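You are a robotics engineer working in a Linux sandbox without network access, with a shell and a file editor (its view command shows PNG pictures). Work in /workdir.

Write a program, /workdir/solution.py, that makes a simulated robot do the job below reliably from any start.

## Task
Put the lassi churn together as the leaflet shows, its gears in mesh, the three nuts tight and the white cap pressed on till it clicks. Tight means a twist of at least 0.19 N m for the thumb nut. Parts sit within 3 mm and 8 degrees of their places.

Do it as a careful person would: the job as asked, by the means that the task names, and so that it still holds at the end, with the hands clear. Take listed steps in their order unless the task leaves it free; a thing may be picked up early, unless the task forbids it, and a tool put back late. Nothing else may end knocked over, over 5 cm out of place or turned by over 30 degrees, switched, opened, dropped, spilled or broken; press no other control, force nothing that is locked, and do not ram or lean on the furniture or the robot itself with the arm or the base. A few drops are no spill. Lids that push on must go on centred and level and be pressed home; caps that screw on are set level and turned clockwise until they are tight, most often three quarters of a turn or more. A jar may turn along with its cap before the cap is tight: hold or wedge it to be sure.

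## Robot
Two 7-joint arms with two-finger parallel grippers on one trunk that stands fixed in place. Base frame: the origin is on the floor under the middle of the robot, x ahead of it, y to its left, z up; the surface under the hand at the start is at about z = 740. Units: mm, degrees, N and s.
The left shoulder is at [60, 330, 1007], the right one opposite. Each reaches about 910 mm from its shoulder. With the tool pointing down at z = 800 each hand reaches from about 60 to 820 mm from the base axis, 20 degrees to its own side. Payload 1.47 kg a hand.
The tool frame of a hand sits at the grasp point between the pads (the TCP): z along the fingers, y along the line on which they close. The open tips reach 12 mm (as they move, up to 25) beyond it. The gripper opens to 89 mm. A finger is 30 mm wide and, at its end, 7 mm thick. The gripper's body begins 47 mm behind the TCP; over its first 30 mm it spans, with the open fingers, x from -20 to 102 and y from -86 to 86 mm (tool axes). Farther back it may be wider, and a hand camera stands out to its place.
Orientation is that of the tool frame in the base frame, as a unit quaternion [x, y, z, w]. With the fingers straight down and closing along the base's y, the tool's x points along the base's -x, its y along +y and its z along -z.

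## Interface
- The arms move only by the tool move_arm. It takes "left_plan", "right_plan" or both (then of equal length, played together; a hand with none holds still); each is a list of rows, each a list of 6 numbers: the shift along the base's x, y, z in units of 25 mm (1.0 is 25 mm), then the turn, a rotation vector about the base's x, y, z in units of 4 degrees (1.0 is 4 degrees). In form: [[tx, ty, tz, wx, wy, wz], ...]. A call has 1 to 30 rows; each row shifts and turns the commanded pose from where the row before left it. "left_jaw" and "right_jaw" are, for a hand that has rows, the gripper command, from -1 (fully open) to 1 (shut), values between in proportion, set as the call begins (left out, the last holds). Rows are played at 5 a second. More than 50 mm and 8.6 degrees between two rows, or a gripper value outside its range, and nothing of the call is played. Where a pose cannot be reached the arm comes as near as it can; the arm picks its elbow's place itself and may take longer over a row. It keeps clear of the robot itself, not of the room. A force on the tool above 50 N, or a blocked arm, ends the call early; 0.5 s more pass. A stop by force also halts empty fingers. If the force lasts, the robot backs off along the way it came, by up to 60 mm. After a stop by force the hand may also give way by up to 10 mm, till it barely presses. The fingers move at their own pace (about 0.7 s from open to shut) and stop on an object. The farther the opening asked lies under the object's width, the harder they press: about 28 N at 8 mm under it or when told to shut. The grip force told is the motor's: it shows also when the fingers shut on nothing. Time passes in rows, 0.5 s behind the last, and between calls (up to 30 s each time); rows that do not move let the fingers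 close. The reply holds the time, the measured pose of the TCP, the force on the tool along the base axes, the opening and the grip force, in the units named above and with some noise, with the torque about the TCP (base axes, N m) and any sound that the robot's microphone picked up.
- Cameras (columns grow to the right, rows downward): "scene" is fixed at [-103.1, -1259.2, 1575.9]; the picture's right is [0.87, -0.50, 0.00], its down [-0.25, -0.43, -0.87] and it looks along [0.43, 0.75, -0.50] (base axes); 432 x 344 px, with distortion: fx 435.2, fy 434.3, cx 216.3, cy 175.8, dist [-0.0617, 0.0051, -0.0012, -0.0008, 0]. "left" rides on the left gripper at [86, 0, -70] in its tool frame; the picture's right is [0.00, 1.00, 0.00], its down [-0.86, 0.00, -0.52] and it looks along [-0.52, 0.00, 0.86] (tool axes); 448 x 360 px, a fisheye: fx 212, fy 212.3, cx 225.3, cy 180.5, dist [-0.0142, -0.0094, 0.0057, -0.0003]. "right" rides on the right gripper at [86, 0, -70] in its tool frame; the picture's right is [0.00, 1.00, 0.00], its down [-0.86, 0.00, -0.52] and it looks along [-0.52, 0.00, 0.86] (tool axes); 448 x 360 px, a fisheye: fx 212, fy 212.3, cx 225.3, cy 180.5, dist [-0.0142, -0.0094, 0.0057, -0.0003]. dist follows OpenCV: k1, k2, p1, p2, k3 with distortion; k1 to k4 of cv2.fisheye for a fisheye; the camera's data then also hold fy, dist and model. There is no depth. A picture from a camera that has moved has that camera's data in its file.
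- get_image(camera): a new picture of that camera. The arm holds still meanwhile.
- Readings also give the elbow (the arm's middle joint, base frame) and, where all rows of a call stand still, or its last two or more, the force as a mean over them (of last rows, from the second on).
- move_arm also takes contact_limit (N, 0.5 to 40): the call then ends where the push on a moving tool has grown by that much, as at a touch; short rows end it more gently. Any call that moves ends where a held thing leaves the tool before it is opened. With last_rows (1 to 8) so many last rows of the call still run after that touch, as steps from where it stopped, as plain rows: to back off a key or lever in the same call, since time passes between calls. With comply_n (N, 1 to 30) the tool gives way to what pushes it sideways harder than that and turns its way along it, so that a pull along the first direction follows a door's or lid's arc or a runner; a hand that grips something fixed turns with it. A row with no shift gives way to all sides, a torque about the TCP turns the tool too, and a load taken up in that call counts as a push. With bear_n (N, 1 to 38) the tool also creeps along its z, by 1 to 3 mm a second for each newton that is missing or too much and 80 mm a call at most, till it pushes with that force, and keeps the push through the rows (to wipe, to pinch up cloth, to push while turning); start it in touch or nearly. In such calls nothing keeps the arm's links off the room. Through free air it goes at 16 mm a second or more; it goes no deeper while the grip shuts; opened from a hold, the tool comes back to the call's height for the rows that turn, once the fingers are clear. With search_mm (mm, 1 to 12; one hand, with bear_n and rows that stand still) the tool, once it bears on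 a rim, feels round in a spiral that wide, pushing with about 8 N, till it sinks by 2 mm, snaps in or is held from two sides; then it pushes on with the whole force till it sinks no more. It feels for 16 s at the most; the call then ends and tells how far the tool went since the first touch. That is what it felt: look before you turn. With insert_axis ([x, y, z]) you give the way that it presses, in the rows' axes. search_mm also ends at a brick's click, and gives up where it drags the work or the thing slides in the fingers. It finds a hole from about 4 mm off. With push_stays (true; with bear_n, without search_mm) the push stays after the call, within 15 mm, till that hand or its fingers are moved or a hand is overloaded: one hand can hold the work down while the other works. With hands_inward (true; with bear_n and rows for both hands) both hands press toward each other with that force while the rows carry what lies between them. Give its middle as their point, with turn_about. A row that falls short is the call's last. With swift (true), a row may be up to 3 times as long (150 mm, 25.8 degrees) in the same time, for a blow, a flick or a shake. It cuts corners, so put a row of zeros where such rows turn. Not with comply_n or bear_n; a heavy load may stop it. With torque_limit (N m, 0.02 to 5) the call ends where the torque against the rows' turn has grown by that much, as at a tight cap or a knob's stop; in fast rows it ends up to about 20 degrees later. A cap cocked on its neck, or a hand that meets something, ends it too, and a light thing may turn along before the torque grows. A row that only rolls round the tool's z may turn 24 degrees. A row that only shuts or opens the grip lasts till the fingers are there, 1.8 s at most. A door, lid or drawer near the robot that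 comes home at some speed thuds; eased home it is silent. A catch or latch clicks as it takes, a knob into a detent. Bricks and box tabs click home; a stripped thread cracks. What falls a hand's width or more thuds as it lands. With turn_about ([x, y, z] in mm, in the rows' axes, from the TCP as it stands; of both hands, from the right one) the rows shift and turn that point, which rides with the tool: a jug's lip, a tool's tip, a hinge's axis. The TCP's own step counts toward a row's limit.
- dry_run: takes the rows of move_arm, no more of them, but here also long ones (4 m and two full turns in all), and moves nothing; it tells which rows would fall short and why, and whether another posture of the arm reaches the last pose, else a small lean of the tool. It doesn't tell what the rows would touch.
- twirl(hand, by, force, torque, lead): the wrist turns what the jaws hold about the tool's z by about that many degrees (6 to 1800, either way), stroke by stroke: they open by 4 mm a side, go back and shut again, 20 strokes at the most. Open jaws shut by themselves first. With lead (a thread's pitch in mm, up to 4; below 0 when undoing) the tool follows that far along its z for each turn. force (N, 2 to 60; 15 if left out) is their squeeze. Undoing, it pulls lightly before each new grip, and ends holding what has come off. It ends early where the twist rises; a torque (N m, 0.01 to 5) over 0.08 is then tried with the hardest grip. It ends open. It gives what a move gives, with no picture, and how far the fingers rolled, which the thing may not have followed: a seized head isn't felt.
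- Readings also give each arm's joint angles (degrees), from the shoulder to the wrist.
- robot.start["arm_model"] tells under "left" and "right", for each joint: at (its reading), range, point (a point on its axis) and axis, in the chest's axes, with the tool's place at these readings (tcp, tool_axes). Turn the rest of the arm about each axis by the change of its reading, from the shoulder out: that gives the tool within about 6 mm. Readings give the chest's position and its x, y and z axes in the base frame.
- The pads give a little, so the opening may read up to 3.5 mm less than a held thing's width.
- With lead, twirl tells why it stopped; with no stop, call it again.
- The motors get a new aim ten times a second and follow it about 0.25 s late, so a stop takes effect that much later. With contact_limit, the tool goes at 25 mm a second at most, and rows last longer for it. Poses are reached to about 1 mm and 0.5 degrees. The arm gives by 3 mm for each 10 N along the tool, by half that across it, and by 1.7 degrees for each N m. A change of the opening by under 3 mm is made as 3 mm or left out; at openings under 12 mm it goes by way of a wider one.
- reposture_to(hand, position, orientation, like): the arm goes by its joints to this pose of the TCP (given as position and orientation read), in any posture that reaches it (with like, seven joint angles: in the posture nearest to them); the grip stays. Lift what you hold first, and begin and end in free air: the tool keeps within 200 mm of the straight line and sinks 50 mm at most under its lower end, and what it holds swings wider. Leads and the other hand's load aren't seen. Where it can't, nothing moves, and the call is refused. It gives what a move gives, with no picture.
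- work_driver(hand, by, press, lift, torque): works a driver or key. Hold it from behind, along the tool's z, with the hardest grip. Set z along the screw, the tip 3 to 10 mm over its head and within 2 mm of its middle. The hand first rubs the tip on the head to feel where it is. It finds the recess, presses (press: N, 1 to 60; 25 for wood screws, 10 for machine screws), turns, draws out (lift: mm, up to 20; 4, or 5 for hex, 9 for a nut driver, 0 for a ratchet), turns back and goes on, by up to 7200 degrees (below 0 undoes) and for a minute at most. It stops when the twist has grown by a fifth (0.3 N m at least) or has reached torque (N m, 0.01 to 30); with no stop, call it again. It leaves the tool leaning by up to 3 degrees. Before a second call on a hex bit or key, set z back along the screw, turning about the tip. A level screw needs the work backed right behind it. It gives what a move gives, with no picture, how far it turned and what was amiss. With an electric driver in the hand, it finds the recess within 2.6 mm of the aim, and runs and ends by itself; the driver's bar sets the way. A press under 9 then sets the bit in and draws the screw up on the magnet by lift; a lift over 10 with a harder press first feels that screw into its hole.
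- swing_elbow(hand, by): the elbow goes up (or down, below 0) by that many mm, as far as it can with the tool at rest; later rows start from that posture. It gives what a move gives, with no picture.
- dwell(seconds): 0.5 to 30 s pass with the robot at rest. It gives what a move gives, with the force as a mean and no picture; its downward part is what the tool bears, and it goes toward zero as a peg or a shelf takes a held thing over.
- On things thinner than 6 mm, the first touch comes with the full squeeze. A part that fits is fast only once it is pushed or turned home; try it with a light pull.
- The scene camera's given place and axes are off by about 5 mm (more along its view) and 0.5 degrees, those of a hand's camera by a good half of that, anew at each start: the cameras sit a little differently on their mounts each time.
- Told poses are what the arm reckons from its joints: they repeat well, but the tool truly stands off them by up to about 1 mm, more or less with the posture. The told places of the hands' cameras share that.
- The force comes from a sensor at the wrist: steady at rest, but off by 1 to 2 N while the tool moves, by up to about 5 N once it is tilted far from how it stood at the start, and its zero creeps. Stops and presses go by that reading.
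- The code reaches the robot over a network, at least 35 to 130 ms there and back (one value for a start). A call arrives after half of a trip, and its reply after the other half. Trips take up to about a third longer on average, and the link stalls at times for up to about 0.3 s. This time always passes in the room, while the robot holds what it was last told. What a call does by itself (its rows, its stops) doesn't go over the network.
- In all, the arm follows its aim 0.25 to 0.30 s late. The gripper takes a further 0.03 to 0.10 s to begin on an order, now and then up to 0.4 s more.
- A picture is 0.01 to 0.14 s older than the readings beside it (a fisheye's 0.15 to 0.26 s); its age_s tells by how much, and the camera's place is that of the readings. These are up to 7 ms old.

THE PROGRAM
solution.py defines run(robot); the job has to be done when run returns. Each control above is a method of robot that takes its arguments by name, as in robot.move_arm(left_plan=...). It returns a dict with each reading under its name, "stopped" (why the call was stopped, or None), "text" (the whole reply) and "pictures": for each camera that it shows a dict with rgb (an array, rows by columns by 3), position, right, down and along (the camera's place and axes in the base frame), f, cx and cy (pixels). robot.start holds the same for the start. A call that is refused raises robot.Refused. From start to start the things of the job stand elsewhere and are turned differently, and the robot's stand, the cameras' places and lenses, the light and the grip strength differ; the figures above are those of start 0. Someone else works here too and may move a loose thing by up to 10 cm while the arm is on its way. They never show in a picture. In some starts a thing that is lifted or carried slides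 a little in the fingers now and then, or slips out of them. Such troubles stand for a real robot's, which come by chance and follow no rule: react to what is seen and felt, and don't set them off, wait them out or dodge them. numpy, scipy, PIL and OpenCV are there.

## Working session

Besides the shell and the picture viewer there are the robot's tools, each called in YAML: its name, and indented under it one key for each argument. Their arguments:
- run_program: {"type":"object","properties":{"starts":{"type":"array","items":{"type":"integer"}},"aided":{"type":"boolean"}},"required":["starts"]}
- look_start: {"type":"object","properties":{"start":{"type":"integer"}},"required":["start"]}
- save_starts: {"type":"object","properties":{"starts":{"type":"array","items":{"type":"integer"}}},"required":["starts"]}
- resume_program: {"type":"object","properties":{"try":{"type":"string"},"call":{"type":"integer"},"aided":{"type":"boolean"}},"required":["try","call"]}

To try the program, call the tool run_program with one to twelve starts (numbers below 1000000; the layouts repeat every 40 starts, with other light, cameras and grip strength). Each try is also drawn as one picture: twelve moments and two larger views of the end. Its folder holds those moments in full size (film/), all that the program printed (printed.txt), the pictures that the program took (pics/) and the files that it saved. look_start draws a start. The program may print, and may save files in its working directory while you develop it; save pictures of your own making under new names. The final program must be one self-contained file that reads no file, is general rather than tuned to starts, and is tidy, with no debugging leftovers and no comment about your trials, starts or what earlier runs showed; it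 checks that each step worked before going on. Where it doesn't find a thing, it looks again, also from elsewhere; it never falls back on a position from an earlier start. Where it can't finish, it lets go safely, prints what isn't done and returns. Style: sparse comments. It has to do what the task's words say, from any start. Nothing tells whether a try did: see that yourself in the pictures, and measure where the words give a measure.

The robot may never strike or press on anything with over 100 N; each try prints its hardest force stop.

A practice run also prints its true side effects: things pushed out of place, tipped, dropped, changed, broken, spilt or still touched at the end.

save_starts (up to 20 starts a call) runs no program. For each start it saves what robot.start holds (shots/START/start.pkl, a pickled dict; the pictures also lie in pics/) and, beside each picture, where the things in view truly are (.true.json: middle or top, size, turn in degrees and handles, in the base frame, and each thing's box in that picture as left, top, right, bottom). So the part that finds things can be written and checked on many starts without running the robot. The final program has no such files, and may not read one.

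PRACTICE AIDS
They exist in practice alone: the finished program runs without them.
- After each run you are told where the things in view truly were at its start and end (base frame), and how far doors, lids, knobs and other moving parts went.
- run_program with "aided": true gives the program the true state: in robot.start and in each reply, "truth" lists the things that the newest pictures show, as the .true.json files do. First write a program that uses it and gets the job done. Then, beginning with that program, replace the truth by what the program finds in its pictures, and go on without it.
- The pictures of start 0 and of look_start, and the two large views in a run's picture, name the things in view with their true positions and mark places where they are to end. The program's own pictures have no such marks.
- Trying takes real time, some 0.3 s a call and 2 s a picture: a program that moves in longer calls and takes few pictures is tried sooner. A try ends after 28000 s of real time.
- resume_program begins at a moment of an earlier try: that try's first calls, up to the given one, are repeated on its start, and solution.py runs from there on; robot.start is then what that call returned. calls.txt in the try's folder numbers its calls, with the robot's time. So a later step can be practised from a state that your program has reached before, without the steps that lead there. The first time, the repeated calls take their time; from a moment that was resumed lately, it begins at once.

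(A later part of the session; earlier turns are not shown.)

```bash
cd /workdir && cat src/h_grip.py
```

```text
# ---------------------------------------------------------------- planning grips and paths

QUARTERS, ANY_WAY = np.arange(0, 360, 90.0), np.arange(0, 360, 15.0)


class Hold:
    """A stretch along a part's axis that the fingers can close on, and the headings and pitches at which they can."""

    def __init__(self, width, z0, z1, at=(0, 0), headings=ANY_WAY, worth=0.0, pitch=180, fitting_pitch=5):
        self.width, self.length, self.middle = width, z1 - z0, shift(*at[:2], (z0 + z1) / 2)
        self.headings, self.worth, self.pitch, self.fitting_pitch = headings, worth, pitch, fitting_pitch

    @classmethod
    def by_faces(cls, height, diameter):
        hold = cls(height, 0, diameter, headings=(0, 180), worth=-8, fitting_pitch=-1)
        hold.middle = shift(z=height / 2) @ turn(x=90)
        return hold

    def poses(self, fitting):
        """Tool poses in the part's frame at which the pads cover enough of the stretch, and their merits."""
        limit = self.fitting_pitch if fitting else self.pitch
        depths = np.arange(-2, self.length / 2 + 0.1, 0.5) if fitting else np.arange(-4, self.length / 2 + 6, 1.5)
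        offsets = [0] if limit <= 30 else [0, -4, 4, -8, 8, -11, 11, -14, 14]
        pitch, depth, offset = (a.ravel() for a in np.meshgrid(np.arange(-limit, limit + 1, 5), depths, offsets))
        along = np.linspace(-0.5, 0.5, 41)[:, None] * self.length
        covered = (abs(along * np.sin(np.radians(pitch)) + offset) < 14.5) & (-along * np.cos(np.radians(pitch)) < depth)
        cover = covered.mean(axis=0) * self.length
        keep = cover > min(5.5 if fitting else 3.5, 0.65 * self.length)
        merits = np.minimum(cover, 8 + 0.3 * cover) + self.worth - (0.3 if fitting else 0.02) * abs(pitch) - 0.15 * abs(offset)
        poses = np.array([pointing(0, p) @ shift(o, 0, d - tip_reach(self.width))
                          for p, d, o in zip(pitch[keep], depth[keep], offset[keep])]).reshape(-1, 4, 4)
        return np.vstack([self.middle @ turn(z=heading) @ poses for heading in self.headings]), np.tile(merits[keep], len(self.headings))


HOLDS = {
    'pot': [Hold(4, 68, RIM, polar(way, 80), (way - 90, way + 90), fitting_pitch=30) for way in ANY_WAY if abs(wrap(way, 180)) > 25],
    'shaft': [Hold(8, 78, 98, headings=QUARTERS), Hold(8, 58, 78, headings=QUARTERS, worth=-1, fitting_pitch=55),
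              Hold(8, 32, 52, headings=QUARTERS, worth=2, fitting_pitch=-1)],
    'star': [Hold(39, 1, 13, headings=QUARTERS + 45, worth=5, pitch=0, fitting_pitch=0), Hold(58, 1, 13, headings=QUARTERS)]
    + [Hold(26.5, 0, 14, headings=QUARTERS + 45, worth=-4, fitting_pitch=-1)]
    + [Hold(6.4, 1, 13, polar(way, 24), (way, way + 180), worth=-2, fitting_pitch=-1) for way in QUARTERS],
    'sleeve': [Hold(22, 0, 16), Hold.by_faces(16, 22)],
    'deck': [Hold(30.6, 0, 14, SPOUT, (120 + off, 300 + off), worth=-0.1 * abs(off), fitting_pitch=25) for off in range(-45, 46, 15)],
    'small gear': [Hold(19, 9, 14), Hold(34.6, 0, 9, headings=np.arange(0, 360, 36), worth=-1)],
    'middle gear': [Hold(19, 9, 14), Hold(40.4, 0, 9, headings=np.arange(15, 360, 30), worth=-1)],
    'large gear': [Hold(16, 12, 30)],
    'spacer': [Hold(16, 0, 16), Hold.by_faces(16, 16)],
    'cover': [Hold(27.5, 4, 16, headings=(180 + off,), worth=-0.03 * abs(off), fitting_pitch=20) for off in range(-180, 180, 15)],
    'nut': [Hold(24.5, 4, 14, fitting_pitch=0)],
    'crank': [Hold(21, 0, 12, headings=(0,), worth=2, fitting_pitch=10), Hold(21, 0, 12, headings=(180,), fitting_pitch=10),
              Hold(19, 16, 38, KNOB, worth=-3, fitting_pitch=-1)],
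    'cap': [Hold(17.8, 0, 15, fitting_pitch=0)],
}
# The tilt from which a part that is let go falls upright.
LEAN = {'star': 25, 'sleeve': 30, 'spacer': 24, 'cap': 24, 'nut': 18, 'small gear': 25, 'middle gear': 25, 'large gear': 15, 'crank': 8}


def skin(boxes, pitch):
    points = []
    for low, high in boxes:
        grid = np.array(list(itertools.product(*[np.linspace(a, b, 2 + int((b - a) / pitch)) for a, b in zip(low, high)])))
        points.append(grid[box_distance(grid, low, high) > -0.01])
    return np.vstack(points)


@functools.cache
def hand_points(opening, coarse=False):
    return skin(finger_boxes(opening), 400 if coarse else 6), skin(body_boxes(opening), 400 if coarse else 13)


class Room:
    """Tells how far the hand stays above the things on the bench."""

    def __init__(self, bench, without=()):
        self.chart, self.heights, self.grown = bench.fine_chart, bench.heights(bench.fine_chart, without), {}

    def gap(self, tools, points, margin):
        if margin not in self.grown:
            kernel = cv2.getStructuringElement(cv2.MORPH_ELLIPSE if margin < 10 else cv2.MORPH_RECT, (2 * margin + 1,) * 2)
            self.grown[margin] = cv2.dilate(self.heights, kernel)
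        points = apply_each(tools, points)
        return (points[..., 2] - self.chart.at(self.grown[margin], points)).min(axis=-1)

    def hand_gap(self, tools, opening, margin=2, held=None):
        fingers, body = hand_points(round(opening))
        if held:
            fingers = np.r_[fingers, apply(held.pose, held.shape.cloud)]
        return np.minimum(self.gap(tools, fingers, margin), self.gap(tools, body, max(margin, min(2 * margin, 8))) - 3)


class Grip:
    """A way to take a part. In the part's frame, the tool closes at `approach` and then holds it at `hold`."""

    def __init__(self, approach, hold, width, opening):
        self.approach, self.hold, self.width, self.opening = approach, hold, width, opening


def way_in(tools):
    """The steepest direction between the pads, pointing up."""
    return unit(UP - tools[..., :3, 1] * tools[..., 2:3, 1])


def letting_go(part, holds, width):
    """For each hold the part's best pose, over level ground at height 0, in which to let go of it, and its merit."""
    limit, closing = LEAN.get(part.kind, 0), holds[:, :3, 1]
    leans = [(lean, -3 * (lean / (limit + 1)) ** 2) for lean in np.unique(np.linspace(-limit, limit, 9))] * (part.kind != 'shaft')
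    if tilt_of(part.pose) > 100:
        leans += [(lean, -9 - 0.05 * abs(lean)) for lean in (-90, -75, 75, 90)]
    choices = [(Rotation.from_rotvec(lean * closing, degrees=True).as_matrix(), worth) for lean, worth in leans]
    fingers, body = hand_points(round(width), True)
    poses, merits = [], []
    for attitude, worth in choices + [(part.pose[:3, :3], -25)]:
        pose = np.tile(np.eye(4), (len(holds), 1, 1))
        pose[:, :3, :3] = attitude
        rise = (pose @ holds)[:, 2]
        part_low = (pose[:, 2, :3] @ part.shape.hull.T).min(axis=1)
        hand_low = rise[:, 3] + np.minimum((rise[:, :3] @ fingers.T).min(axis=1) - 1.5, (rise[:, :3] @ body.T).min(axis=1) - 6)
        drop, steepness = np.maximum(part_low - hand_low, 0), -rise[:, 2]
        pose[:, 2, 3] = drop - part_low
        poses.append(pose)
        merits.append(worth - 0.8 * drop - 4 * (1 - steepness) - 100 * ((drop > 4) | (steepness < 0.45)))
    best = np.argmax(merits, axis=0), np.arange(len(holds))
    return np.array(poses)[best], np.array(merits)[best]


def grips(part, room, arm, fitting):
    """Yields the grips by which an arm can take a part where it lies, roughly the best first.

    Where there is no room to meet a part squarely, the fingers come askew and turn it as they close.
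    """
    for skew in [0] if fitting or part.shape.radius > 60 else [0, 12, -12, 24, -24, 36, -36, 48, -48]:
        rows = []
        for hold in HOLDS[part.kind]:
            poses, merits = hold.poses(fitting)
            pivot = inverse(part.pose) @ shift(*(part.pose @ hold.middle)[:3, 3])
            tools = part.pose @ pivot @ turn(z=skew) @ inverse(pivot) @ poses
            keep = (tools[:, 2, 2] < -0.45) & arm.may_reach(tools)
            keep[keep] = room.gap(tools[keep], np.vstack(hand_points(round(hold.width), True)), 2) > 1
            poses, tools = poses[keep], tools[keep]
            merits = merits[keep] - 4 * (1 + tools[:, 2, 2]) + 0.8 * tools[:, :3, 0] @ arm.aim[:3, 0]
            if len(poses) and not fitting:
                merits += letting_go(part, poses, hold.width)[1]
            rows += [(merit, hold.width, pose, tool) for merit, pose, tool in zip(merits, poses, tools) if merit > -60]
        rows.sort(key=lambda row: -row[0])
        for first in range(0, len(rows), 700):
            for grip in clear_grips(part, room, rows[first:first + 700], abs(skew) // 4):
                tool = part.pose @ grip.approach
                if arm.reaches(tool, shift(z=28) @ tool):
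                    yield grip


def clear_grips(part, room, rows, extra):
    """Of rows (merit, width, hold, tool), the grips that leave room for the open fingers, the best first."""
    found, back = [], inverse(part.pose)
    for width in {row[1] for row in rows}:
        merits, _, poses, tools = (np.array(column) for column in zip(*[row for row in rows if row[1] == width]))
        keep = ~part.shape.contains(apply_each(back @ tools, hand_points(round(width + extra + 5))[0] + UP)).any(axis=1)
        keep[keep] = room.hand_gap(tools[keep], width) > 1
        merits, poses, tools = merits[keep], poses[keep], tools[keep]
        before = tools.copy()
        before[:, :3, 3] += 20 * way_in(tools)
        wide, snug = (np.minimum(*[room.hand_gap(at, width + extra + spare, margin) for at in (tools, before)]) > 0.5
                      for spare, margin in ((16, 4), (8, 2)))
        merits = merits + 1.6 * np.minimum(room.hand_gap(tools, width), 2.5) + 3 * wide
        found += [(merits[k], Grip(back @ tools[k], poses[k], width, width + extra + 8 + 8 * wide[k])) for k in np.flatnonzero(snug)]
    return [grip for _, grip in sorted(found, key=lambda entry: -entry[0])]


def plan_fitting(part, room, arm, seats, entry, slack):
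    """A grip, and the seat that it serves; the hand may stay `slack` short of the seat and comes down from `entry` above."""
    tried = set()
    for grip in itertools.islice(grips(part, room, arm, True), 500):
        tools = np.array(seats) @ grip.hold
        fresh = [k for k, tool in enumerate(tools) if (tool.round(1) + 0.0).tobytes() not in tried]
        tried.update((tools[k].round(1) + 0.0).tobytes() for k in fresh)
        snug, roomy, full = (room.hand_gap(shift(z=short) @ tools[fresh], grip.width + 9, margin) > 0.5
                             for short, margin in ((slack, 2), (slack, 4), (0, 4)))
        merits = 2 * roomy + 2 * full + 0.5 * tools[fresh, :3, 0] @ (part.pose @ grip.hold)[:3, 0]
        for k in np.argsort(-merits):
            tool = tools[fresh[k]]
            if snug[k] and arm.posture(tool, 30) is not None and arm.reaches(shift(z=entry + 15) @ tool):
                return grip, seats[fresh[k]]
    return None


def plan_setting_down(part, room, arm, grip, spots, suits=lambda goal: True):
    """The pose in which to let go of a part, so that it comes to stand on one of these spots."""
    pose = letting_go(part, grip.hold[None], grip.width)[0][0]
    straight = heading_of(part.pose @ grip.hold) - heading_of(pose @ grip.hold)
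    for spot in spots:
        for yaw in sorted(range(-180, 180, 20), key=abs):
            goal = shift(*spot) @ turn(z=straight + yaw) @ pose
            tool = goal @ grip.hold
            flat = abs(room.chart.at(room.heights, apply(goal, part.shape.cloud)) - spot[2]).max() < 1
            if flat and room.hand_gap(tool, grip.width + 20, 8) > 0.5 and arm.reaches(tool, shift(z=40) @ tool) and suits(goal):
                return goal
    return None


def raised(arm, tool, z):
    """A pose over this one at height z at least, drawn toward the shoulder as far as its reach demands."""
    rise = max(z - tool[2, 3], 0)
    for inward in np.arange(0, rise + 1, 6):
        pose = shift(*polar(bearing(arm.shoulder - tool[:3, 3]), inward) + rise * UP) @ tool
        joints = arm.posture(pose, roll_room=1)
        if joints is not None:
            return pose, joints
    return None


def plan_route(room, arm, goal, opening, floor):
    """Poses that lead over everything to above a goal, no lower than `floor`, along a straight line of the joints."""
    for z in np.arange(max(floor, min(arm.aim[2, 3], goal[2, 3])), 1100, 15):
        ends = raised(arm, arm.aim, z), raised(arm, goal, z)
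        if None in ends:
            continue
        (first, start), (last, end) = ends
        count = int(abs(end - start).max() / 7 + np.linalg.norm((last - first)[:3, 3]) / 60) + 2
        route = [first] + [arm.forward(joints)[0] for joints in np.linspace(start, end, count)[1:-1]] + [last]
        if room.hand_gap(np.array(route), opening, 16, arm.held).min() > 14:
            return route
    raise Mishap(f'the {arm.side} arm finds no way')
```

```bash
cd /workdir && head -c 29000 src/j_job.py
```

```text
# ---------------------------------------------------------------- looking, carrying and handling

MOST_SURVEYS = 6


def lookouts(arm, turn_number):
    """Tool poses for views of the arm's half of the table."""
    outside, aside = np.sign(arm.shoulder[1]), polar(135 * turn_number, 60 * bool(turn_number))
    places = (450, 470), (650, 470), (650, 250), (450, 250), (450, 30), (630, 30)
    return [shift(*aside + [x, y * outside + 50, 960]) @ pointing((45 * (turn_number % 3) - 90) * outside) for x, y in places]


class Worker:
    """Finds, takes and puts down parts, with one arm at a time."""

    def __init__(self, robot):
        self.robot = robot
        self.arms = self.left, self.right = Arm(robot, 'left'), Arm(robot, 'right')
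        self.bench = None
        self.focus = None  # where the next part is looked for first
        self.surveys = 0

    @contextlib.contextmanager
    def attempt(self, topic):
        """Reports a step that does not work out, and goes on after it."""
        try:
            yield
        except (Mishap, self.robot.Refused) as trouble:
            print(f'{topic}: {trouble}')

    def begin(self):
        for arm in sorted(self.arms, key=lambda arm: abs(arm.pose[1, 3])):
            arm.swing(arm.rest)
        views = []
        for arm in self.arms:
            for goal in lookouts(arm, 0):
                arm.move(goal, pace=45, opening=89)
                views.append(arm.look())
            arm.move(arm.rest, pace=45)
            own = [view for view in views if view.camera is arm.camera]
            calibrate(own)
            learn_colours(own)
        self.bench = Bench(views)

    def survey(self):
        """Looks the table over again, from other places each time."""
        self.surveys += 1
        views, room = [], Room(self.bench)
        for arm in [arm for arm in self.arms if not arm.held]:
            for base in lookouts(arm, self.surveys):
                tools = [shift(z=rise) @ base for rise in (-50, -25, 0, 25)]
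                tools = [tool for tool in tools if room.hand_gap(tool, 89, 16) > 50 and arm.reaches(tool)]
                if tools:
                    self.travel(arm, tools[0], None if arm.opening > 87 else 89)
                    views.append(arm.look())
        if self.surveys % 2:
            self.bench.dismissed.clear()
        self.bench.take_stock(views)
        if self.bench.wanted('shaft'):
            self.bench.seek_shaft(views)

    def park(self, *arms):
        for arm in arms:
            if np.linalg.norm(between(arm.aim, arm.rest)) > 10:
                self.carry(arm, arm.rest)

    def travel(self, arm, goal, opening=None):
        self.park(*[other for other in self.arms if other is not arm])
        self.carry(arm, goal, opening)

    def carry(self, arm, goal, opening=None):
        far = apart(arm.aim[:3, 3], goal[:3, 3]) > 170
        route = plan_route(Room(self.bench), arm, goal, max(arm.opening, opening or 0), 900 if far else TABLE)
        stopped = arm.move(*route, pace=42)
        if not stopped and (far or abs(arm.joints - arm.posture(route[-1], roll_room=1)).max() > 20):
            stopped = arm.swing(route[-1])
        if not stopped and (opening is not None or np.linalg.norm(between(arm.aim, goal)) > 0.1):
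            stopped = arm.move(goal, pace=20, opening=opening, rest=3 * (opening is not None))
        self.check_hold(arm)
        if stopped or np.linalg.norm(between(arm.pose, goal)) > 6:
            raise Mishap(f'the {arm.side} arm was held up on its way')

    def check_hold(self, arm):
        if arm.held and arm.opening < max(arm.grip.width - 6, arm.grip.width / 2):
            part, arm.held = Part(arm.held.kind, arm.pose @ arm.held.pose), None
            self.miss(part)
            raise Slip(f'the {part.kind} slipped out of the fingers')

    def miss(self, part):
        """Notes where to look first for a part that has got away."""
        self.focus = np.r_[part.middle[:2], self.bench.ground(part.middle)]
        self.bench.dismissed.clear()
        self.bench.suspect(part.kind, self.focus)

    def look_at(self, arm, bases, points, others=()):
        """Two views of some points from different sides, taken near one of the tool poses `bases`."""
        room, opening = Room(self.bench), arm.opening if arm.held else 89
        steps = np.array(list(itertools.product((-120, -60, -30, 0, 30, 60), (-120, -75, -45, 0, 45, 75, 120), (0, 30, 65, 110))))
        tools = np.array([shift(*step) @ base for base in bases for step in apply(turn(z=heading_of(base)), steps)])
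        costs = np.add.outer([0.001 * np.linalg.norm(between(arm.aim, base)[3:]) + 1 + base[2, 2] for base in bases],
                             np.linalg.norm(steps * [0.003, 0.002, 0.004], axis=1)).ravel()
        usable = arm.may_reach(tools)
        usable[usable] = room.hand_gap(tools[usable], opening, 16, arm.held) > 14.5
        trials = []
        for k in itertools.islice((k for k in np.argsort(costs) if usable[k] and arm.reaches(tools[k])), 150):
            sight = arm.sight.moved(tools[k], opening, arm.held)
            line = sight.pose[:3, 3] - points.mean(axis=0)
            trials.append((tools[k], 1.5 * sight.shows(points, others, 3).mean() - costs[k] - 0.001 * np.linalg.norm(line), unit(line)))
        if not trials:
            raise Mishap(f'the {arm.side} arm has no view of {points.mean(axis=0).round()}')
        first, _, line = best_of(trials)
        second, _ = best_of((tool, merit + min(np.linalg.norm(other - line), 0.55) + tool[:3, 0] @ first[:3, 0])
                            for tool, merit, other in trials)
        views = []
        for tool in sorted((first, second), key=lambda tool: apart(tool[:3, 3], arm.aim[:3, 3])):
            self.travel(arm, tool, None if arm.opening > opening - 2 else opening)
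            views.append(arm.look())
        return views

    def nearest_arms(self, point):
        """The empty hands, the handiest first."""
        return sorted((arm for arm in self.arms if not arm.held), key=lambda arm: max(apart(arm.shoulder, point), 560)
                      + 0.1 * apart(arm.shoulder, point) - 40 * (apart(arm.aim[:3, 3], point) < 150))

    def inspect(self, part):
        """Looks closely at a loose part and brings the bench up to date; looks again if it lay well aside."""
        bench = self.bench
        for _ in range(2):
            middle = part.middle
            girth = 55 if not part.sure and apart(middle, bench.pot.middle) < 1 else part.shape.girth
            bases = [shift(*middle[:2], max(middle[2] + 55, 830) + 30 * bench.in_pot(middle)) @ pointing(heading, pitch) @ shift(-15)
                     for heading in range(0, 360, 45) for pitch in (0, -25)]
            around = np.r_[middle + polar(ANY_WAY, girth + 12), apply(part.pose, part.shape.bulk[:24])]
            bench.measure(part, self.look_at(self.nearest_arms(middle)[0], bases, around, bench.built[:5]))
            if part not in bench.loose or apart(part.middle, middle) < 25:
                return

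    def locate(self, kind):
        bench = self.bench
        while self.surveys < MOST_SURVEYS:
            hideouts = [apply(bench.pot.pose, 3 * UP)] * (kind in ('shaft', 'star', 'sleeve'))
            for _ in range(7):
                if hideouts and not bench.candidates(kind, self.focus):
                    bench.suspect(kind, hideouts.pop())
                for part in bench.candidates(kind, self.focus)[:1]:
                    self.inspect(part)
                    if part in bench.loose and part.kind == kind:
                        return part
            self.survey()
        raise Mishap(f'the {kind} is not to be seen')

    def take(self, arm, part, grip):
        tool = part.pose @ grip.approach
        back = way_in(tool)
        self.travel(arm, shift(*26 * back) @ tool, grip.opening)
        view = arm.look()
        pose, score = refit(part, [view], (3, 3, 0.1, 0.1, 0.1, 2), self.bench.screens(part))
        if score < 0.2 or part.kind in PATCH and overlap(part.kind, pose, view) < (0.1 if part.kind in WHITE else 0.4):
            raise Mishap(f'the {part.kind} is no longer where it was')
        tool = pose @ grip.approach
        arm.move(shift(*20 * back) @ tool)
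        if self.lower(arm, tool, pace=4) > 2.5:
            arm.move(shift(*26 * back) @ tool)
            raise Mishap(f'the fingers do not get round the {part.kind}')
        arm.set_fingers(0)
        if not -4.5 < arm.opening - grip.width < 3:
            if arm.opening < 2 and part in self.bench.loose:
                self.bench.dismiss(part)
            arm.set_fingers(grip.opening)
            arm.move(shift(*26 * back) @ tool)
            raise Mishap(f'the fingers missed the {part.kind}')
        hold = inverse(arm.pose) @ tool
        arm.held, arm.grip = Part(part.kind, shift(hold[0, 3], 0, hold[2, 3]) @ inverse(grip.hold)), grip

    def pick_up(self, arm, part, grip):
        self.take(arm, part, grip)
        self.bench.remove(part)
        arm.origin = arm.pose @ arm.held.pose
        view = arm.look().moved(np.eye(4), arm.opening)
        pose, arm.clarity = refit(arm.held, [view], (1.5, 1.5, 0.1, 0.1, 0.1, 2 if part.kind in PERIOD else 0.1), spread=1)
        if arm.clarity > 0.2 and apart(pose @ grip.hold[:, 3], arm.held.pose @ grip.hold[:, 3]) < 2.5:
            arm.held.pose = pose
        arm.rise(28, pace=7)
        self.check_hold(arm)

    def lower(self, arm, tool, pace=2.0, force=3):
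        """Goes toward a pose till the hand touches something; tells how far above it the hand stays."""
        for _ in range(3):
            before = arm.pose[2, 3]
            if not arm.move(tool, pace=pace, contact_limit=force) or min(before - arm.pose[2, 3], arm.pose[2, 3] - tool[2, 3] - 1) < 1.5:
                break
        self.check_hold(arm)
        return arm.pose[2, 3] - tool[2, 3]

    def let_go(self, arm, spare=9):
        part = Part(arm.held.kind, arm.pose @ arm.held.pose)
        arm.held = None
        arm.set_fingers(arm.grip.width + spare)
        arm.move(shift(*24 * way_in(arm.aim)) @ arm.aim, pace=8)
        return part

    def set_down(self, arm, goal):
        tool = goal @ arm.grip.hold
        self.travel(arm, shift(z=24) @ tool)
        self.lower(arm, tool, pace=3)
        self.bench.loose.append(self.let_go(arm, 20))
        self.focus = goal[:3, 3]

    def move_aside(self, part, taker=None, shun=None):
        """Stands a part on a roomy spot where the arm `taker` can take it well; tells whether a way to do so was found."""
        def suits(goal):
            return part.kind != 'shaft' or any(grips(Part(part.kind, goal), room, taker or arm, True))

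        room = Room(self.bench, [part])
        poses = [part.pose]
        if part.kind in REVERSIBLE and tilt_of(part.pose) > 60:
            poses.append(reversed_pose(part.kind, part.pose))
        for arm in self.nearest_arms(part.middle):
            spots = self.bench.free_spots(part, [arm.shoulder, (taker or arm).shoulder], shun)
            for pose in poses:
                part.pose = pose
                for grip in itertools.islice(grips(part, room, arm, False), 60):
                    goal = plan_setting_down(part, room, arm, grip, spots, suits)
                    if goal is not None:
                        self.pick_up(arm, part, grip)
                        self.set_down(arm, goal)
                        return True
        return False

    def unload(self, *arms):
        """Puts down whatever the hands hold, on a free spot or else where it came from."""
        for arm in arms or self.arms:
            if arm.held:
                part = Part(arm.held.kind, arm.pose @ arm.held.pose)
                spots = self.bench.free_spots(part, [arm.shoulder]) * (part.kind != 'shaft')
                goal = plan_setting_down(part, Room(self.bench), arm, arm.grip, spots)
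                self.set_down(arm, arm.origin if goal is None else goal)


# ---------------------------------------------------------------- the assembly

STEPS = ['shaft', 'star', 'sleeve', 'star', 'deck', 'small gear', 'middle gear', 'large gear',
         'spacer', 'spacer', 'spacer', 'cover', 'nut', 'nut', 'nut', 'crank', 'cap']
# How far above its seat a part meets the peg or hole that it goes on.
ENTRY = {'shaft': 20, 'deck': 18, 'small gear': 14, 'middle gear': 13, 'large gear': 13, 'spacer': 32, 'cover': 35,
         'nut': 12, 'crank': 19, 'cap': 7}
ON_SHAFT = 'star', 'sleeve', 'deck'
SHAFT_LENGTH, THREAD, PITCH = 98.0, 7.5, 1.25
TIGHT = 0.19
REACH = 688.0


def meshing(gear, kind, place):
    """The pose at a place in which a gear of this kind meshes with another."""
    way = bearing(place - gear.pose[:3, 3])
    return shift(*place) @ turn(z=way + 180 + (180 + (way - yaw_of(gear.pose)) * TEETH[gear.kind]) / TEETH[kind])


class Assembler(Worker):
    accepted_strain = REACH + 12

    def work(self):
        self.begin()
        pot = self.bench.pot
        pot.pose = min((pot.pose, pot.pose @ turn(z=180)),
                       key=lambda pose: max(self.strain(pose), REACH - 15) + 0.05 * abs(wrap(yaw_of(pose) + 90)))
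        for _ in range(len(STEPS) + 8):
            if not self.to_do():
                return
            self.see_through(self.to_do()[0])
        raise Mishap('the work keeps coming apart')

    def to_do(self):
        return STEPS[len(self.bench.built) - 1:] if self.bench else STEPS

    def see_through(self, kind):
        bench, to_do = self.bench, self.to_do()
        self.focus, self.surveys = bench.boards[0].middle, 0
        bench.dismissed.clear()
        for _ in range(16):
            with self.attempt(kind):
                self.unload()
                if self.strain(bench.pot.pose) > self.accepted_strain:
                    self.slide_pot()
                self.install(kind)
            if self.to_do() != to_do:
                return
            if self.surveys >= MOST_SURVEYS:
                break
        raise Mishap(f'the {kind} could not be fitted')

    def strain(self, pot):
        """How far the arms have to reach, at the most, with the pot in this pose."""
        right = [apart(self.right.shoulder, point) for point in apply(pot, STUDS)]
        left = [apart(self.left.shoulder, point) for point in apply(pot, [SPOUT, LARGE_PIN])]
        return max(right + left)

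    def slide_pot(self, clear_of=()):
        """Slides the pot along the table till every seat is within reach, or away from some points."""
        bench, pot = self.bench, self.bench.pot
        steps = lifted(np.mgrid[-240:141:10, -200:201:10].reshape(2, -1).T, 0)

        def in_the_way(step):
            track = pot.pose[:2, 3] + np.linspace(0, 1, 6)[:, None, None] * step[:2]
            gaps = [np.linalg.norm(apply(part.pose, part.shape.hull)[:, :2] - track, axis=2).min(axis=1) for part in bench.loose]
            return [part for part, gap in zip(bench.loose, gaps) if gap.min() < min(94 + part.shape.girth * (not part.sure), gap[0] - 1)]

        def trouble(step):
            rim = pot.pose[:3, 3] + polar(ANY_WAY, 87) + np.linspace(0.25, 1, 4)[:, None, None] * step
            crowding = sum(max(168 - apart(pot.middle + step, point), 0) for point in clear_of)
            overreach = max(self.strain(shift(*step) @ pot.pose) - REACH + 8, 0) * (0.1 if len(clear_of) else 1)
            barred = rim[..., 0].min() < bench.front + 20 or step[0] > 0 and bench.leaflet_distance(rim).min() < 15
            return (np.linalg.norm(step) + 8 * (overreach + crowding) + 70 * len(in_the_way(step))
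                    + 60 * (bench.ground(rim) == BOARD).sum() + 1e4 * barred)

        def lead(tool):
            return unit((tool - pot.pose)[:2, 3]) @ unit(step[:2]) - tool[2, 2]

        step = min(steps, key=trouble)
        if not len(clear_of):
            self.accepted_strain = max(self.accepted_strain, self.strain(shift(*step) @ pot.pose) + 12) + 3
            if self.strain(pot.pose) < self.accepted_strain:
                return
        track = pot.pose[:2, 3] + np.linspace(0, 1, 6)[:, None, None, None] * step[:2]
        for part in in_the_way(step):
            if part in bench.loose:
                self.inspect(part)
            if part in in_the_way(step) and part.kind != 'shaft':
                self.move_aside(part, shun=lambda places: np.linalg.norm(places - track, axis=-1).min(axis=0) < 150)
        handle = (bench.fitted('deck') or [pot])[0]
        room = Room(bench, [handle])
        for arm in self.nearest_arms(pot.middle):
            self.watch_churn(arm)
            for grip in sorted(itertools.islice(grips(handle, room, arm, True), 150), key=lambda grip: -lead(handle.pose @ grip.hold)):
                tool = handle.pose @ grip.hold
                if arm.reaches(*[shift(*share * step + lift * UP) @ tool for share, lift in ((0.5, 0), (1, 0), (1, 25))]):
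                    self.take(arm, handle, grip)
                    start = arm.pose
                    arm.move(shift(*step) @ arm.aim, pace=5, contact_limit=25)
                    bench.shift_churn(shift(*(arm.pose - start)[:2, 3]))
                    self.let_go(arm, 20)
                    self.watch_churn(arm)
                    return
        raise Mishap('the pot cannot be slid along')

    def watch_churn(self, arm):
        middle = apply(self.bench.pot.pose, RIM * UP)
        bases = [shift(*middle + 85 * UP) @ pointing(heading) @ shift(-30) for heading in range(0, 360, 45)]
        if not self.bench.measure_churn(self.look_at(arm, bases, middle + polar(ANY_WAY, 90)), True):
            self.survey()
            raise Mishap('the pot has been moved')

    def seats(self, kind):
        """The poses in which the next part of this kind may sit."""
        bench = self.bench
        count, pot = len(bench.fitted(kind)), bench.pot.pose
        if kind == 'shaft':
            return [pot @ shift(z=5.7) @ turn(z=yaw) for yaw in QUARTERS]
        if kind == 'deck':
            return [pot @ shift(z=RIM + 4)]
        shaft = level(bench.fitted('shaft')[0].pose)
        if kind in ('star', 'sleeve'):
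            seat = shaft @ shift(z=24.3 + 14 * len(bench.fitted('star')) + 16 * len(bench.fitted('sleeve')))
            return [seat @ turn(z=yaw) for yaw in (QUARTERS if kind == 'star' else ANY_WAY)]
        deck = bench.fitted('deck')[0].pose
        if kind == 'small gear':
            return [deck @ turn(z=yaw_of(shaft) - yaw_of(deck) + yaw) for yaw in QUARTERS]
        if kind in TEETH:
            seat = meshing(bench.built[-1], kind, apply(deck, MIDDLE_PIN if kind == 'middle gear' else LARGE_PIN))
            seats = [seat @ turn(z=yaw) for yaw in np.arange(0, 360, 360 / TEETH[kind])]
            return [seat for seat in seats if kind == 'middle gear' or abs(wrap(yaw_of(seat) - yaw_of(deck), 90)) <= 10]
        if kind in ('spacer', 'nut'):
            return [deck @ shift(*STUDS[count] + 20 * (kind == 'nut') * UP) @ turn(z=yaw) for yaw in ANY_WAY]
        if kind == 'cover':
            return [deck @ shift(*LARGE_PIN + 16 * UP)]
        gear = shift(*apply(deck, LARGE_PIN)) @ turn(z=yaw_of(bench.fitted('large gear')[0].pose))
        if kind == 'crank':
            seats = [gear @ shift(z=32) @ turn(z=yaw) for yaw in QUARTERS]
            return sorted(seats, key=lambda seat: abs(wrap(yaw_of(seat) - yaw_of(deck) + 90)))
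        return [gear @ shift(z=44.5) @ turn(z=yaw) for yaw in ANY_WAY]

    def entry(self, kind):
        return ENTRY.get(kind) or self.bench.fitted('shaft')[0].pose[2, 3] + SHAFT_LENGTH - self.seats(kind)[0][2, 3]

    def install(self, kind):
        """Fits the next part of this kind, or first makes it easier to take."""
        part = self.locate(kind)
        seats, room = self.seats(kind), Room(self.bench, [part])
        for choice in [seats[:1], seats] if kind == 'crank' else [seats]:
            for arm in self.nearest_arms(part.middle):
                plan = plan_fitting(part, room, arm, choice, self.entry(kind), 4 if kind in REVERSIBLE else 0)
                if plan:
                    self.pick_up(arm, part, plan[0])
                    self.fit_held(arm, plan[1])
                    return
        fitter = min(self.arms, key=lambda arm: apart(arm.shoulder, part.middle) + 1e3 * (apart(arm.shoulder, seats[0][:3, 3]) > REACH + 10))
        if not self.move_aside(part, fitter):
            self.make_room(part, fitter)

    def make_room(self, part, fitter):
        """Clears away what keeps the hands from a part."""
        bench = self.bench
        if bench.in_pot(part.middle) and bench.fitted('shaft'):
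            return self.fish_out(part)
        if 80 < apart(part.middle, bench.pot.middle) < 160 and any(grips(part, Room(bench, [part, *bench.built]), fitter, False)):
            self.slide_pot([part.middle])
            self.inspect(part)
            if part not in bench.loose or self.move_aside(part, fitter):
                return
        for other in sorted(bench.loose, key=lambda other: apart(other.middle, part.middle) - other.shape.girth):
            if other is not part and other in bench.loose and apart(other.middle, part.middle) < 100 + other.shape.girth:
                self.inspect(other)
                if other not in bench.loose or self.move_aside(other, shun=lambda p: np.linalg.norm(p - part.middle[:2], axis=2) < 120):
                    return
        raise Mishap(f'there is no way to take the {part.kind}')

    def fish_out(self, part):
        """One hand lifts out the shaft, with what is on it, while the other takes a part from the bottom of the pot."""
        bench, arm = self.bench, self.left
        shaft, *riders = bench.built[1:]
        self.watch_churn(arm)
        plan = plan_fitting(shaft, Room(bench, [shaft]), arm, [level(shaft.pose)], ENTRY['shaft'], 0)
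        if not plan:
            raise Mishap('the shaft cannot be lifted out')
        self.pick_up(arm, shaft, plan[0])
        self.park(arm)
        for _ in range(4):
            with self.attempt(part.kind):
                if part in bench.loose:
                    self.inspect(part)
                if part in bench.loose:
                    self.move_aside(part)
        self.unload(self.right)
        if arm.held:
            self.fit_held(arm, plan[1])
            for rider in riders:
                self.confirm(arm, Part(rider.kind, bench.built[1].pose @ inverse(level(shaft.pose)) @ rider.pose))

    def fit_held(self, arm, seat):
        kind = arm.held.kind
        try:
            for _ in range(3):
                seat = self.line_up(arm, seat)
                if self.insert(arm, seat):
                    break
                arm.rise((shift(z=self.entry(kind) + 8) @ seat @ inverse(arm.held.pose) - arm.aim)[2, 3], pace=5)
                self.check_hold(arm)
            else:
                raise Mishap(f'the {kind} does not go on')
        except Slip:
            # What is lost right over its seat may well have dropped onto it.
            if kind in ('nut', 'cap') or apart(self.focus, Part(kind, seat).middle) > 8:
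                raise
            self.bench.loose.pop()
            arm.rise(24, pace=8)
            arm.set_fingers(45)
        else:
            if kind == 'nut':
                self.tighten(arm)
            elif kind == 'cap':
                self.press_home(arm, seat)
            else:
                seat = shift(*seat[:3, 3]) @ turn(z=yaw_of(self.let_go(arm).pose))
        self.confirm(arm, Part(kind, seat))

    def line_up(self, arm, seat):
        """Measures the churn and the held part with the same camera, and brings the part over its seat."""
        bench, held = self.bench, arm.held
        entry = self.entry(held.kind)
        for lift in 16, 36:
            seat = min(self.seats(held.kind), key=lambda other: abs(wrap(yaw_of(other) - yaw_of(seat))))
            points = apply(seat, np.r_[polar(ANY_WAY[::2], 7) + entry * UP, polar(ANY_WAY[::2], 14) + (entry - 12) * UP])
            points = np.r_[points, apply(bench.pot.pose, polar(ANY_WAY[::3], 85) + RIM * UP)]
            views = self.look_at(arm, [shift(z=entry + lift) @ seat @ inverse(held.pose)], points)
            if bench.measure_churn(views):
                break
        else:
            self.unload()
            self.survey()
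            raise Mishap('the churn has been moved')
        self.measure_held(arm, views)
        seat = min(self.seats(held.kind), key=lambda other: abs(wrap(yaw_of(other) - yaw_of(seat))))
        self.travel(arm, shift(*self.mouth(held.kind) + (entry + 8) * UP) @ seat @ inverse(held.pose))
        return seat

    def measure_held(self, arm, views):
        """Finds how far the held part has slid down or swung between the pads."""
        held = arm.held
        in_hand = [view.moved(np.eye(4), view.opening) for view in views[-1:]]
        pivot, down = shift(z=tip_reach(arm.opening) - 5), -arm.aim[2, :3]
        swings = (0, -6, 6) if held.shape.radius > 45 else (0,)
        slack = 0.15 + 3 * abs(down[0]), 0.5, 3, 0.1, 2 if len(swings) > 1 else 0.1, 2 if held.kind in PERIOD else 0.1
        colour = None if held.kind in (*WHITE, 'deck') else held.colour
        trials = []
        for slide, swing in itertools.product((0, 1.5, 3, 4.5, 6, 8), swings):
            start = shift(*slide * down) @ pivot @ turn(y=swing) @ inverse(pivot) @ held.pose
            pose, score = fit(held.shape, start, in_hand, slack, colour, reaches=(2, 1, 0.5))
            trials.append((pose, score - 0.03 * bool(slide or swing)))
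        pose, score = best_of(trials)
        if score < 0.55 * arm.clarity or abs(between(held.pose, pose)[4]) > 8:
            raise Mishap(f'the {held.kind} has slid in the fingers')
        held.pose = pose

    def mouth(self, kind):
        """How far the free top of the shaft leans aside, for the parts that go over it."""
        if kind not in ON_SHAFT:
            return np.zeros(3)
        return self.bench.fitted('shaft')[0].pose[:3, 2] * [SHAFT_LENGTH, SHAFT_LENGTH, 0]

    def insert(self, arm, seat):
        """Lowers the held part onto its seat, feeling for the way where it is held up; tells whether it got there."""
        kind = arm.held.kind
        entry, rest = self.entry(kind), {'nut': THREAD, 'cap': 2}.get(kind, 0)

        def lower_to(height, pace=2.0):
            tool = shift(z=seat[2, 3] + height - 1.5 - (arm.aim @ arm.held.pose)[2, 3]) @ arm.aim
            return self.lower(arm, tool, pace, 3 if kind in ON_SHAFT else 6) - 1.5

        def try_steps(steps, height):
            start = arm.aim @ arm.held.pose
            for x, y, yaw in steps:
                arm.rise(3)
                arm.move(nudged(start, [x, y, 3, 0, 0, yaw]) @ inverse(arm.held.pose))
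                if lower_to(height) < 2.7:
                    return True
            return False

        ring = [(*polar(way, radius)[:2], 0) for radius in (1.7, 3.2) for way in np.arange(0, 350, 102 / radius)]
        if kind in ON_SHAFT:
            turns = [(0, 0, yaw) for yaw in (6, -6, 13, -13)] * (kind == 'star')
            if lower_to(entry - 5.5) > 2 and not try_steps(turns[:2] + ring + turns[2:], entry - 6.5):
                return False
            arm.move(shift(*(seat - arm.aim @ arm.held.pose)[:2, 3]) @ arm.aim, pace=1, contact_limit=3)
            if kind != 'deck':
                return lower_to(0, pace=4) < entry - 18
        left = lower_to(rest)
        if left > 2.5:
            self.measure_held(arm, [arm.look()])
            left = lower_to(rest)
        for _ in range(3):
            if left < 2.5:
                return True
            if kind in ('nut', 'cap'):
                return try_steps(ring, rest)
            if kind == 'crank' and 7 < left < 13:
                return try_steps([(0, 0, sense * yaw) for yaw in range(7, 45, 7) for sense in (1, -1)], rest)
            arm.play(np.zeros((3, 6)), bear_n=4, search_mm=3.5, insert_axis=[0, 0, -1])
            before, left = left, lower_to(rest)
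            if kind in TEETH and left > max(before - 2, 2.5):
                step = 7 if kind == 'small gear' else 60 / TEETH[kind]
                return try_steps([(0, 0, sense * k * step) for k in (1, 2, 3) for sense in (1, -1)], rest)
        return left < 2.5

    def tighten(self, arm):
        """Runs the nut down its stud, stroke by stroke, till it bears the twist that is asked for."""
        width, turned = arm.grip.width, 0.0
        height = arm.aim[2, 3]
        arm.held = None
        try:
            for _ in range(14):
                arm.set_fingers(width + 12)
                arm.roll(arm.roll_room()[0])
                sunk = min(turned / 360 * PITCH, THREAD)
                arm.move(shift(*arm.aim[:2, 3], height - sunk) @ pointing(heading_of(arm.aim)))
                arm.set_fingers(0)
                if abs(arm.opening - width) > 3:
                    raise Mishap('the nut has come off its stud')
                before = arm.joints[6]
                resisted = arm.roll(arm.roll_room()[1], torque_limit=0.12)
                tu
```

```bash
cd /workdir && tail -c +29001 src/j_job.py
```

```text
rned += abs(arm.joints[6] - before)
                if resisted and any(self.prove_tight(arm, width, TIGHT + spare) for spare in (0.03, 0.005)):
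                    return
            raise Mishap('the nut does not get tight')
        finally:
            arm.set_fingers(width + 12)
            arm.rise(24, pace=8)

    def prove_tight(self, arm, width, torque):
        arm.set_fingers(width + 12)
        arm.roll(arm.roll_room()[0])
        arm.set_fingers(0)
        if not arm.roll(90, spin=4, torque_limit=torque):
            return False
        # A stop by torque lets the wrist spring back, so the pads slip forward once more.
        arm.roll(120, spin=12)
        return True

    def press_home(self, arm, seat):
        """Presses the cap till it clicks, first as it is held, then with the shut fingers."""
        def clicked():
            return any(sound in arm.text for sound in ('snap', 'click'))

        arm.play(np.zeros((6, 6)), bear_n=18)
        done = clicked()
        cap = self.let_go(arm)
        for force in 28, 38, 38:
            if not done:
                arm.set_fingers(0)
                top = shift(*cap.pose[:2, 3], seat[2, 3] + cap.shape.high[2] - 1 + tip_reach(0)) @ pointing(heading_of(arm.aim))
                arm.move(shift(z=10) @ top)
                self.lower(arm, top)
                arm.play(np.zeros((10, 6)), bear_n=force)
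                done = clicked()
                arm.rise(20, pace=8, opening=40, rest=3)
        if not done:
            raise Mishap('the cap does not click')

    def confirm(self, arm, part):
        """Checks in a picture that the part sits where it should."""
        bench = self.bench
        others = bench.built[:1] if part.kind in ('shaft', 'star', 'sleeve') else bench.built[-4:]
        slack = {'shaft': (1, 1, 0.1, 2, 2, 1), 'crank': (2, 2, 0.1, 5, 5, 3)}.get(part.kind, (2, 2, 0.1, 0.1, 0.1, 3))
        if part.kind == 'crank':
            part.pose = part.pose @ turn(y=9)  # droops till the cap holds it
        views = [arm.look()]
        for _ in range(3):
            pose, score = refit(part, views, slack, others)
            coloured = part.kind not in PATCH or part.kind in WHITE or max(overlap(part.kind, pose, view) for view in views) > 0.35
            if score > 0.22 and coloured and apart(pose[:3, 3], part.pose[:3, 3]) < 4:
                if part.kind in TEETH or part.kind == 'deck':
                    part.pose = shift(*pose[:2, 3], part.pose[2, 3]) @ turn(z=yaw_of(pose))
                bench.add_to_churn(part)
                return
            views = self.look_at(arm, [shift(z=10) @ arm.aim], apply(part.pose, part.shape.bulk[:40]), bench.built[:1])
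            on_pot = inverse(bench.pot.pose) @ part.pose
            bench.measure_churn(views, True)
            part.pose = bench.pot.pose @ on_pot
        self.miss(part)
        raise Mishap(f'the {part.kind} is not on its seat')


def run(robot):
    assembler = Assembler(robot)
    with assembler.attempt('Stopped'):
        assembler.work()
    if assembler.bench:
        with assembler.attempt('Putting down'):
            assembler.unload()
        with assembler.attempt('Drawing back'):
            assembler.park(*assembler.arms)
    print(f'Not fitted: {", ".join(assembler.to_do())}.' if assembler.to_do() else 'The churn is put together.')
```

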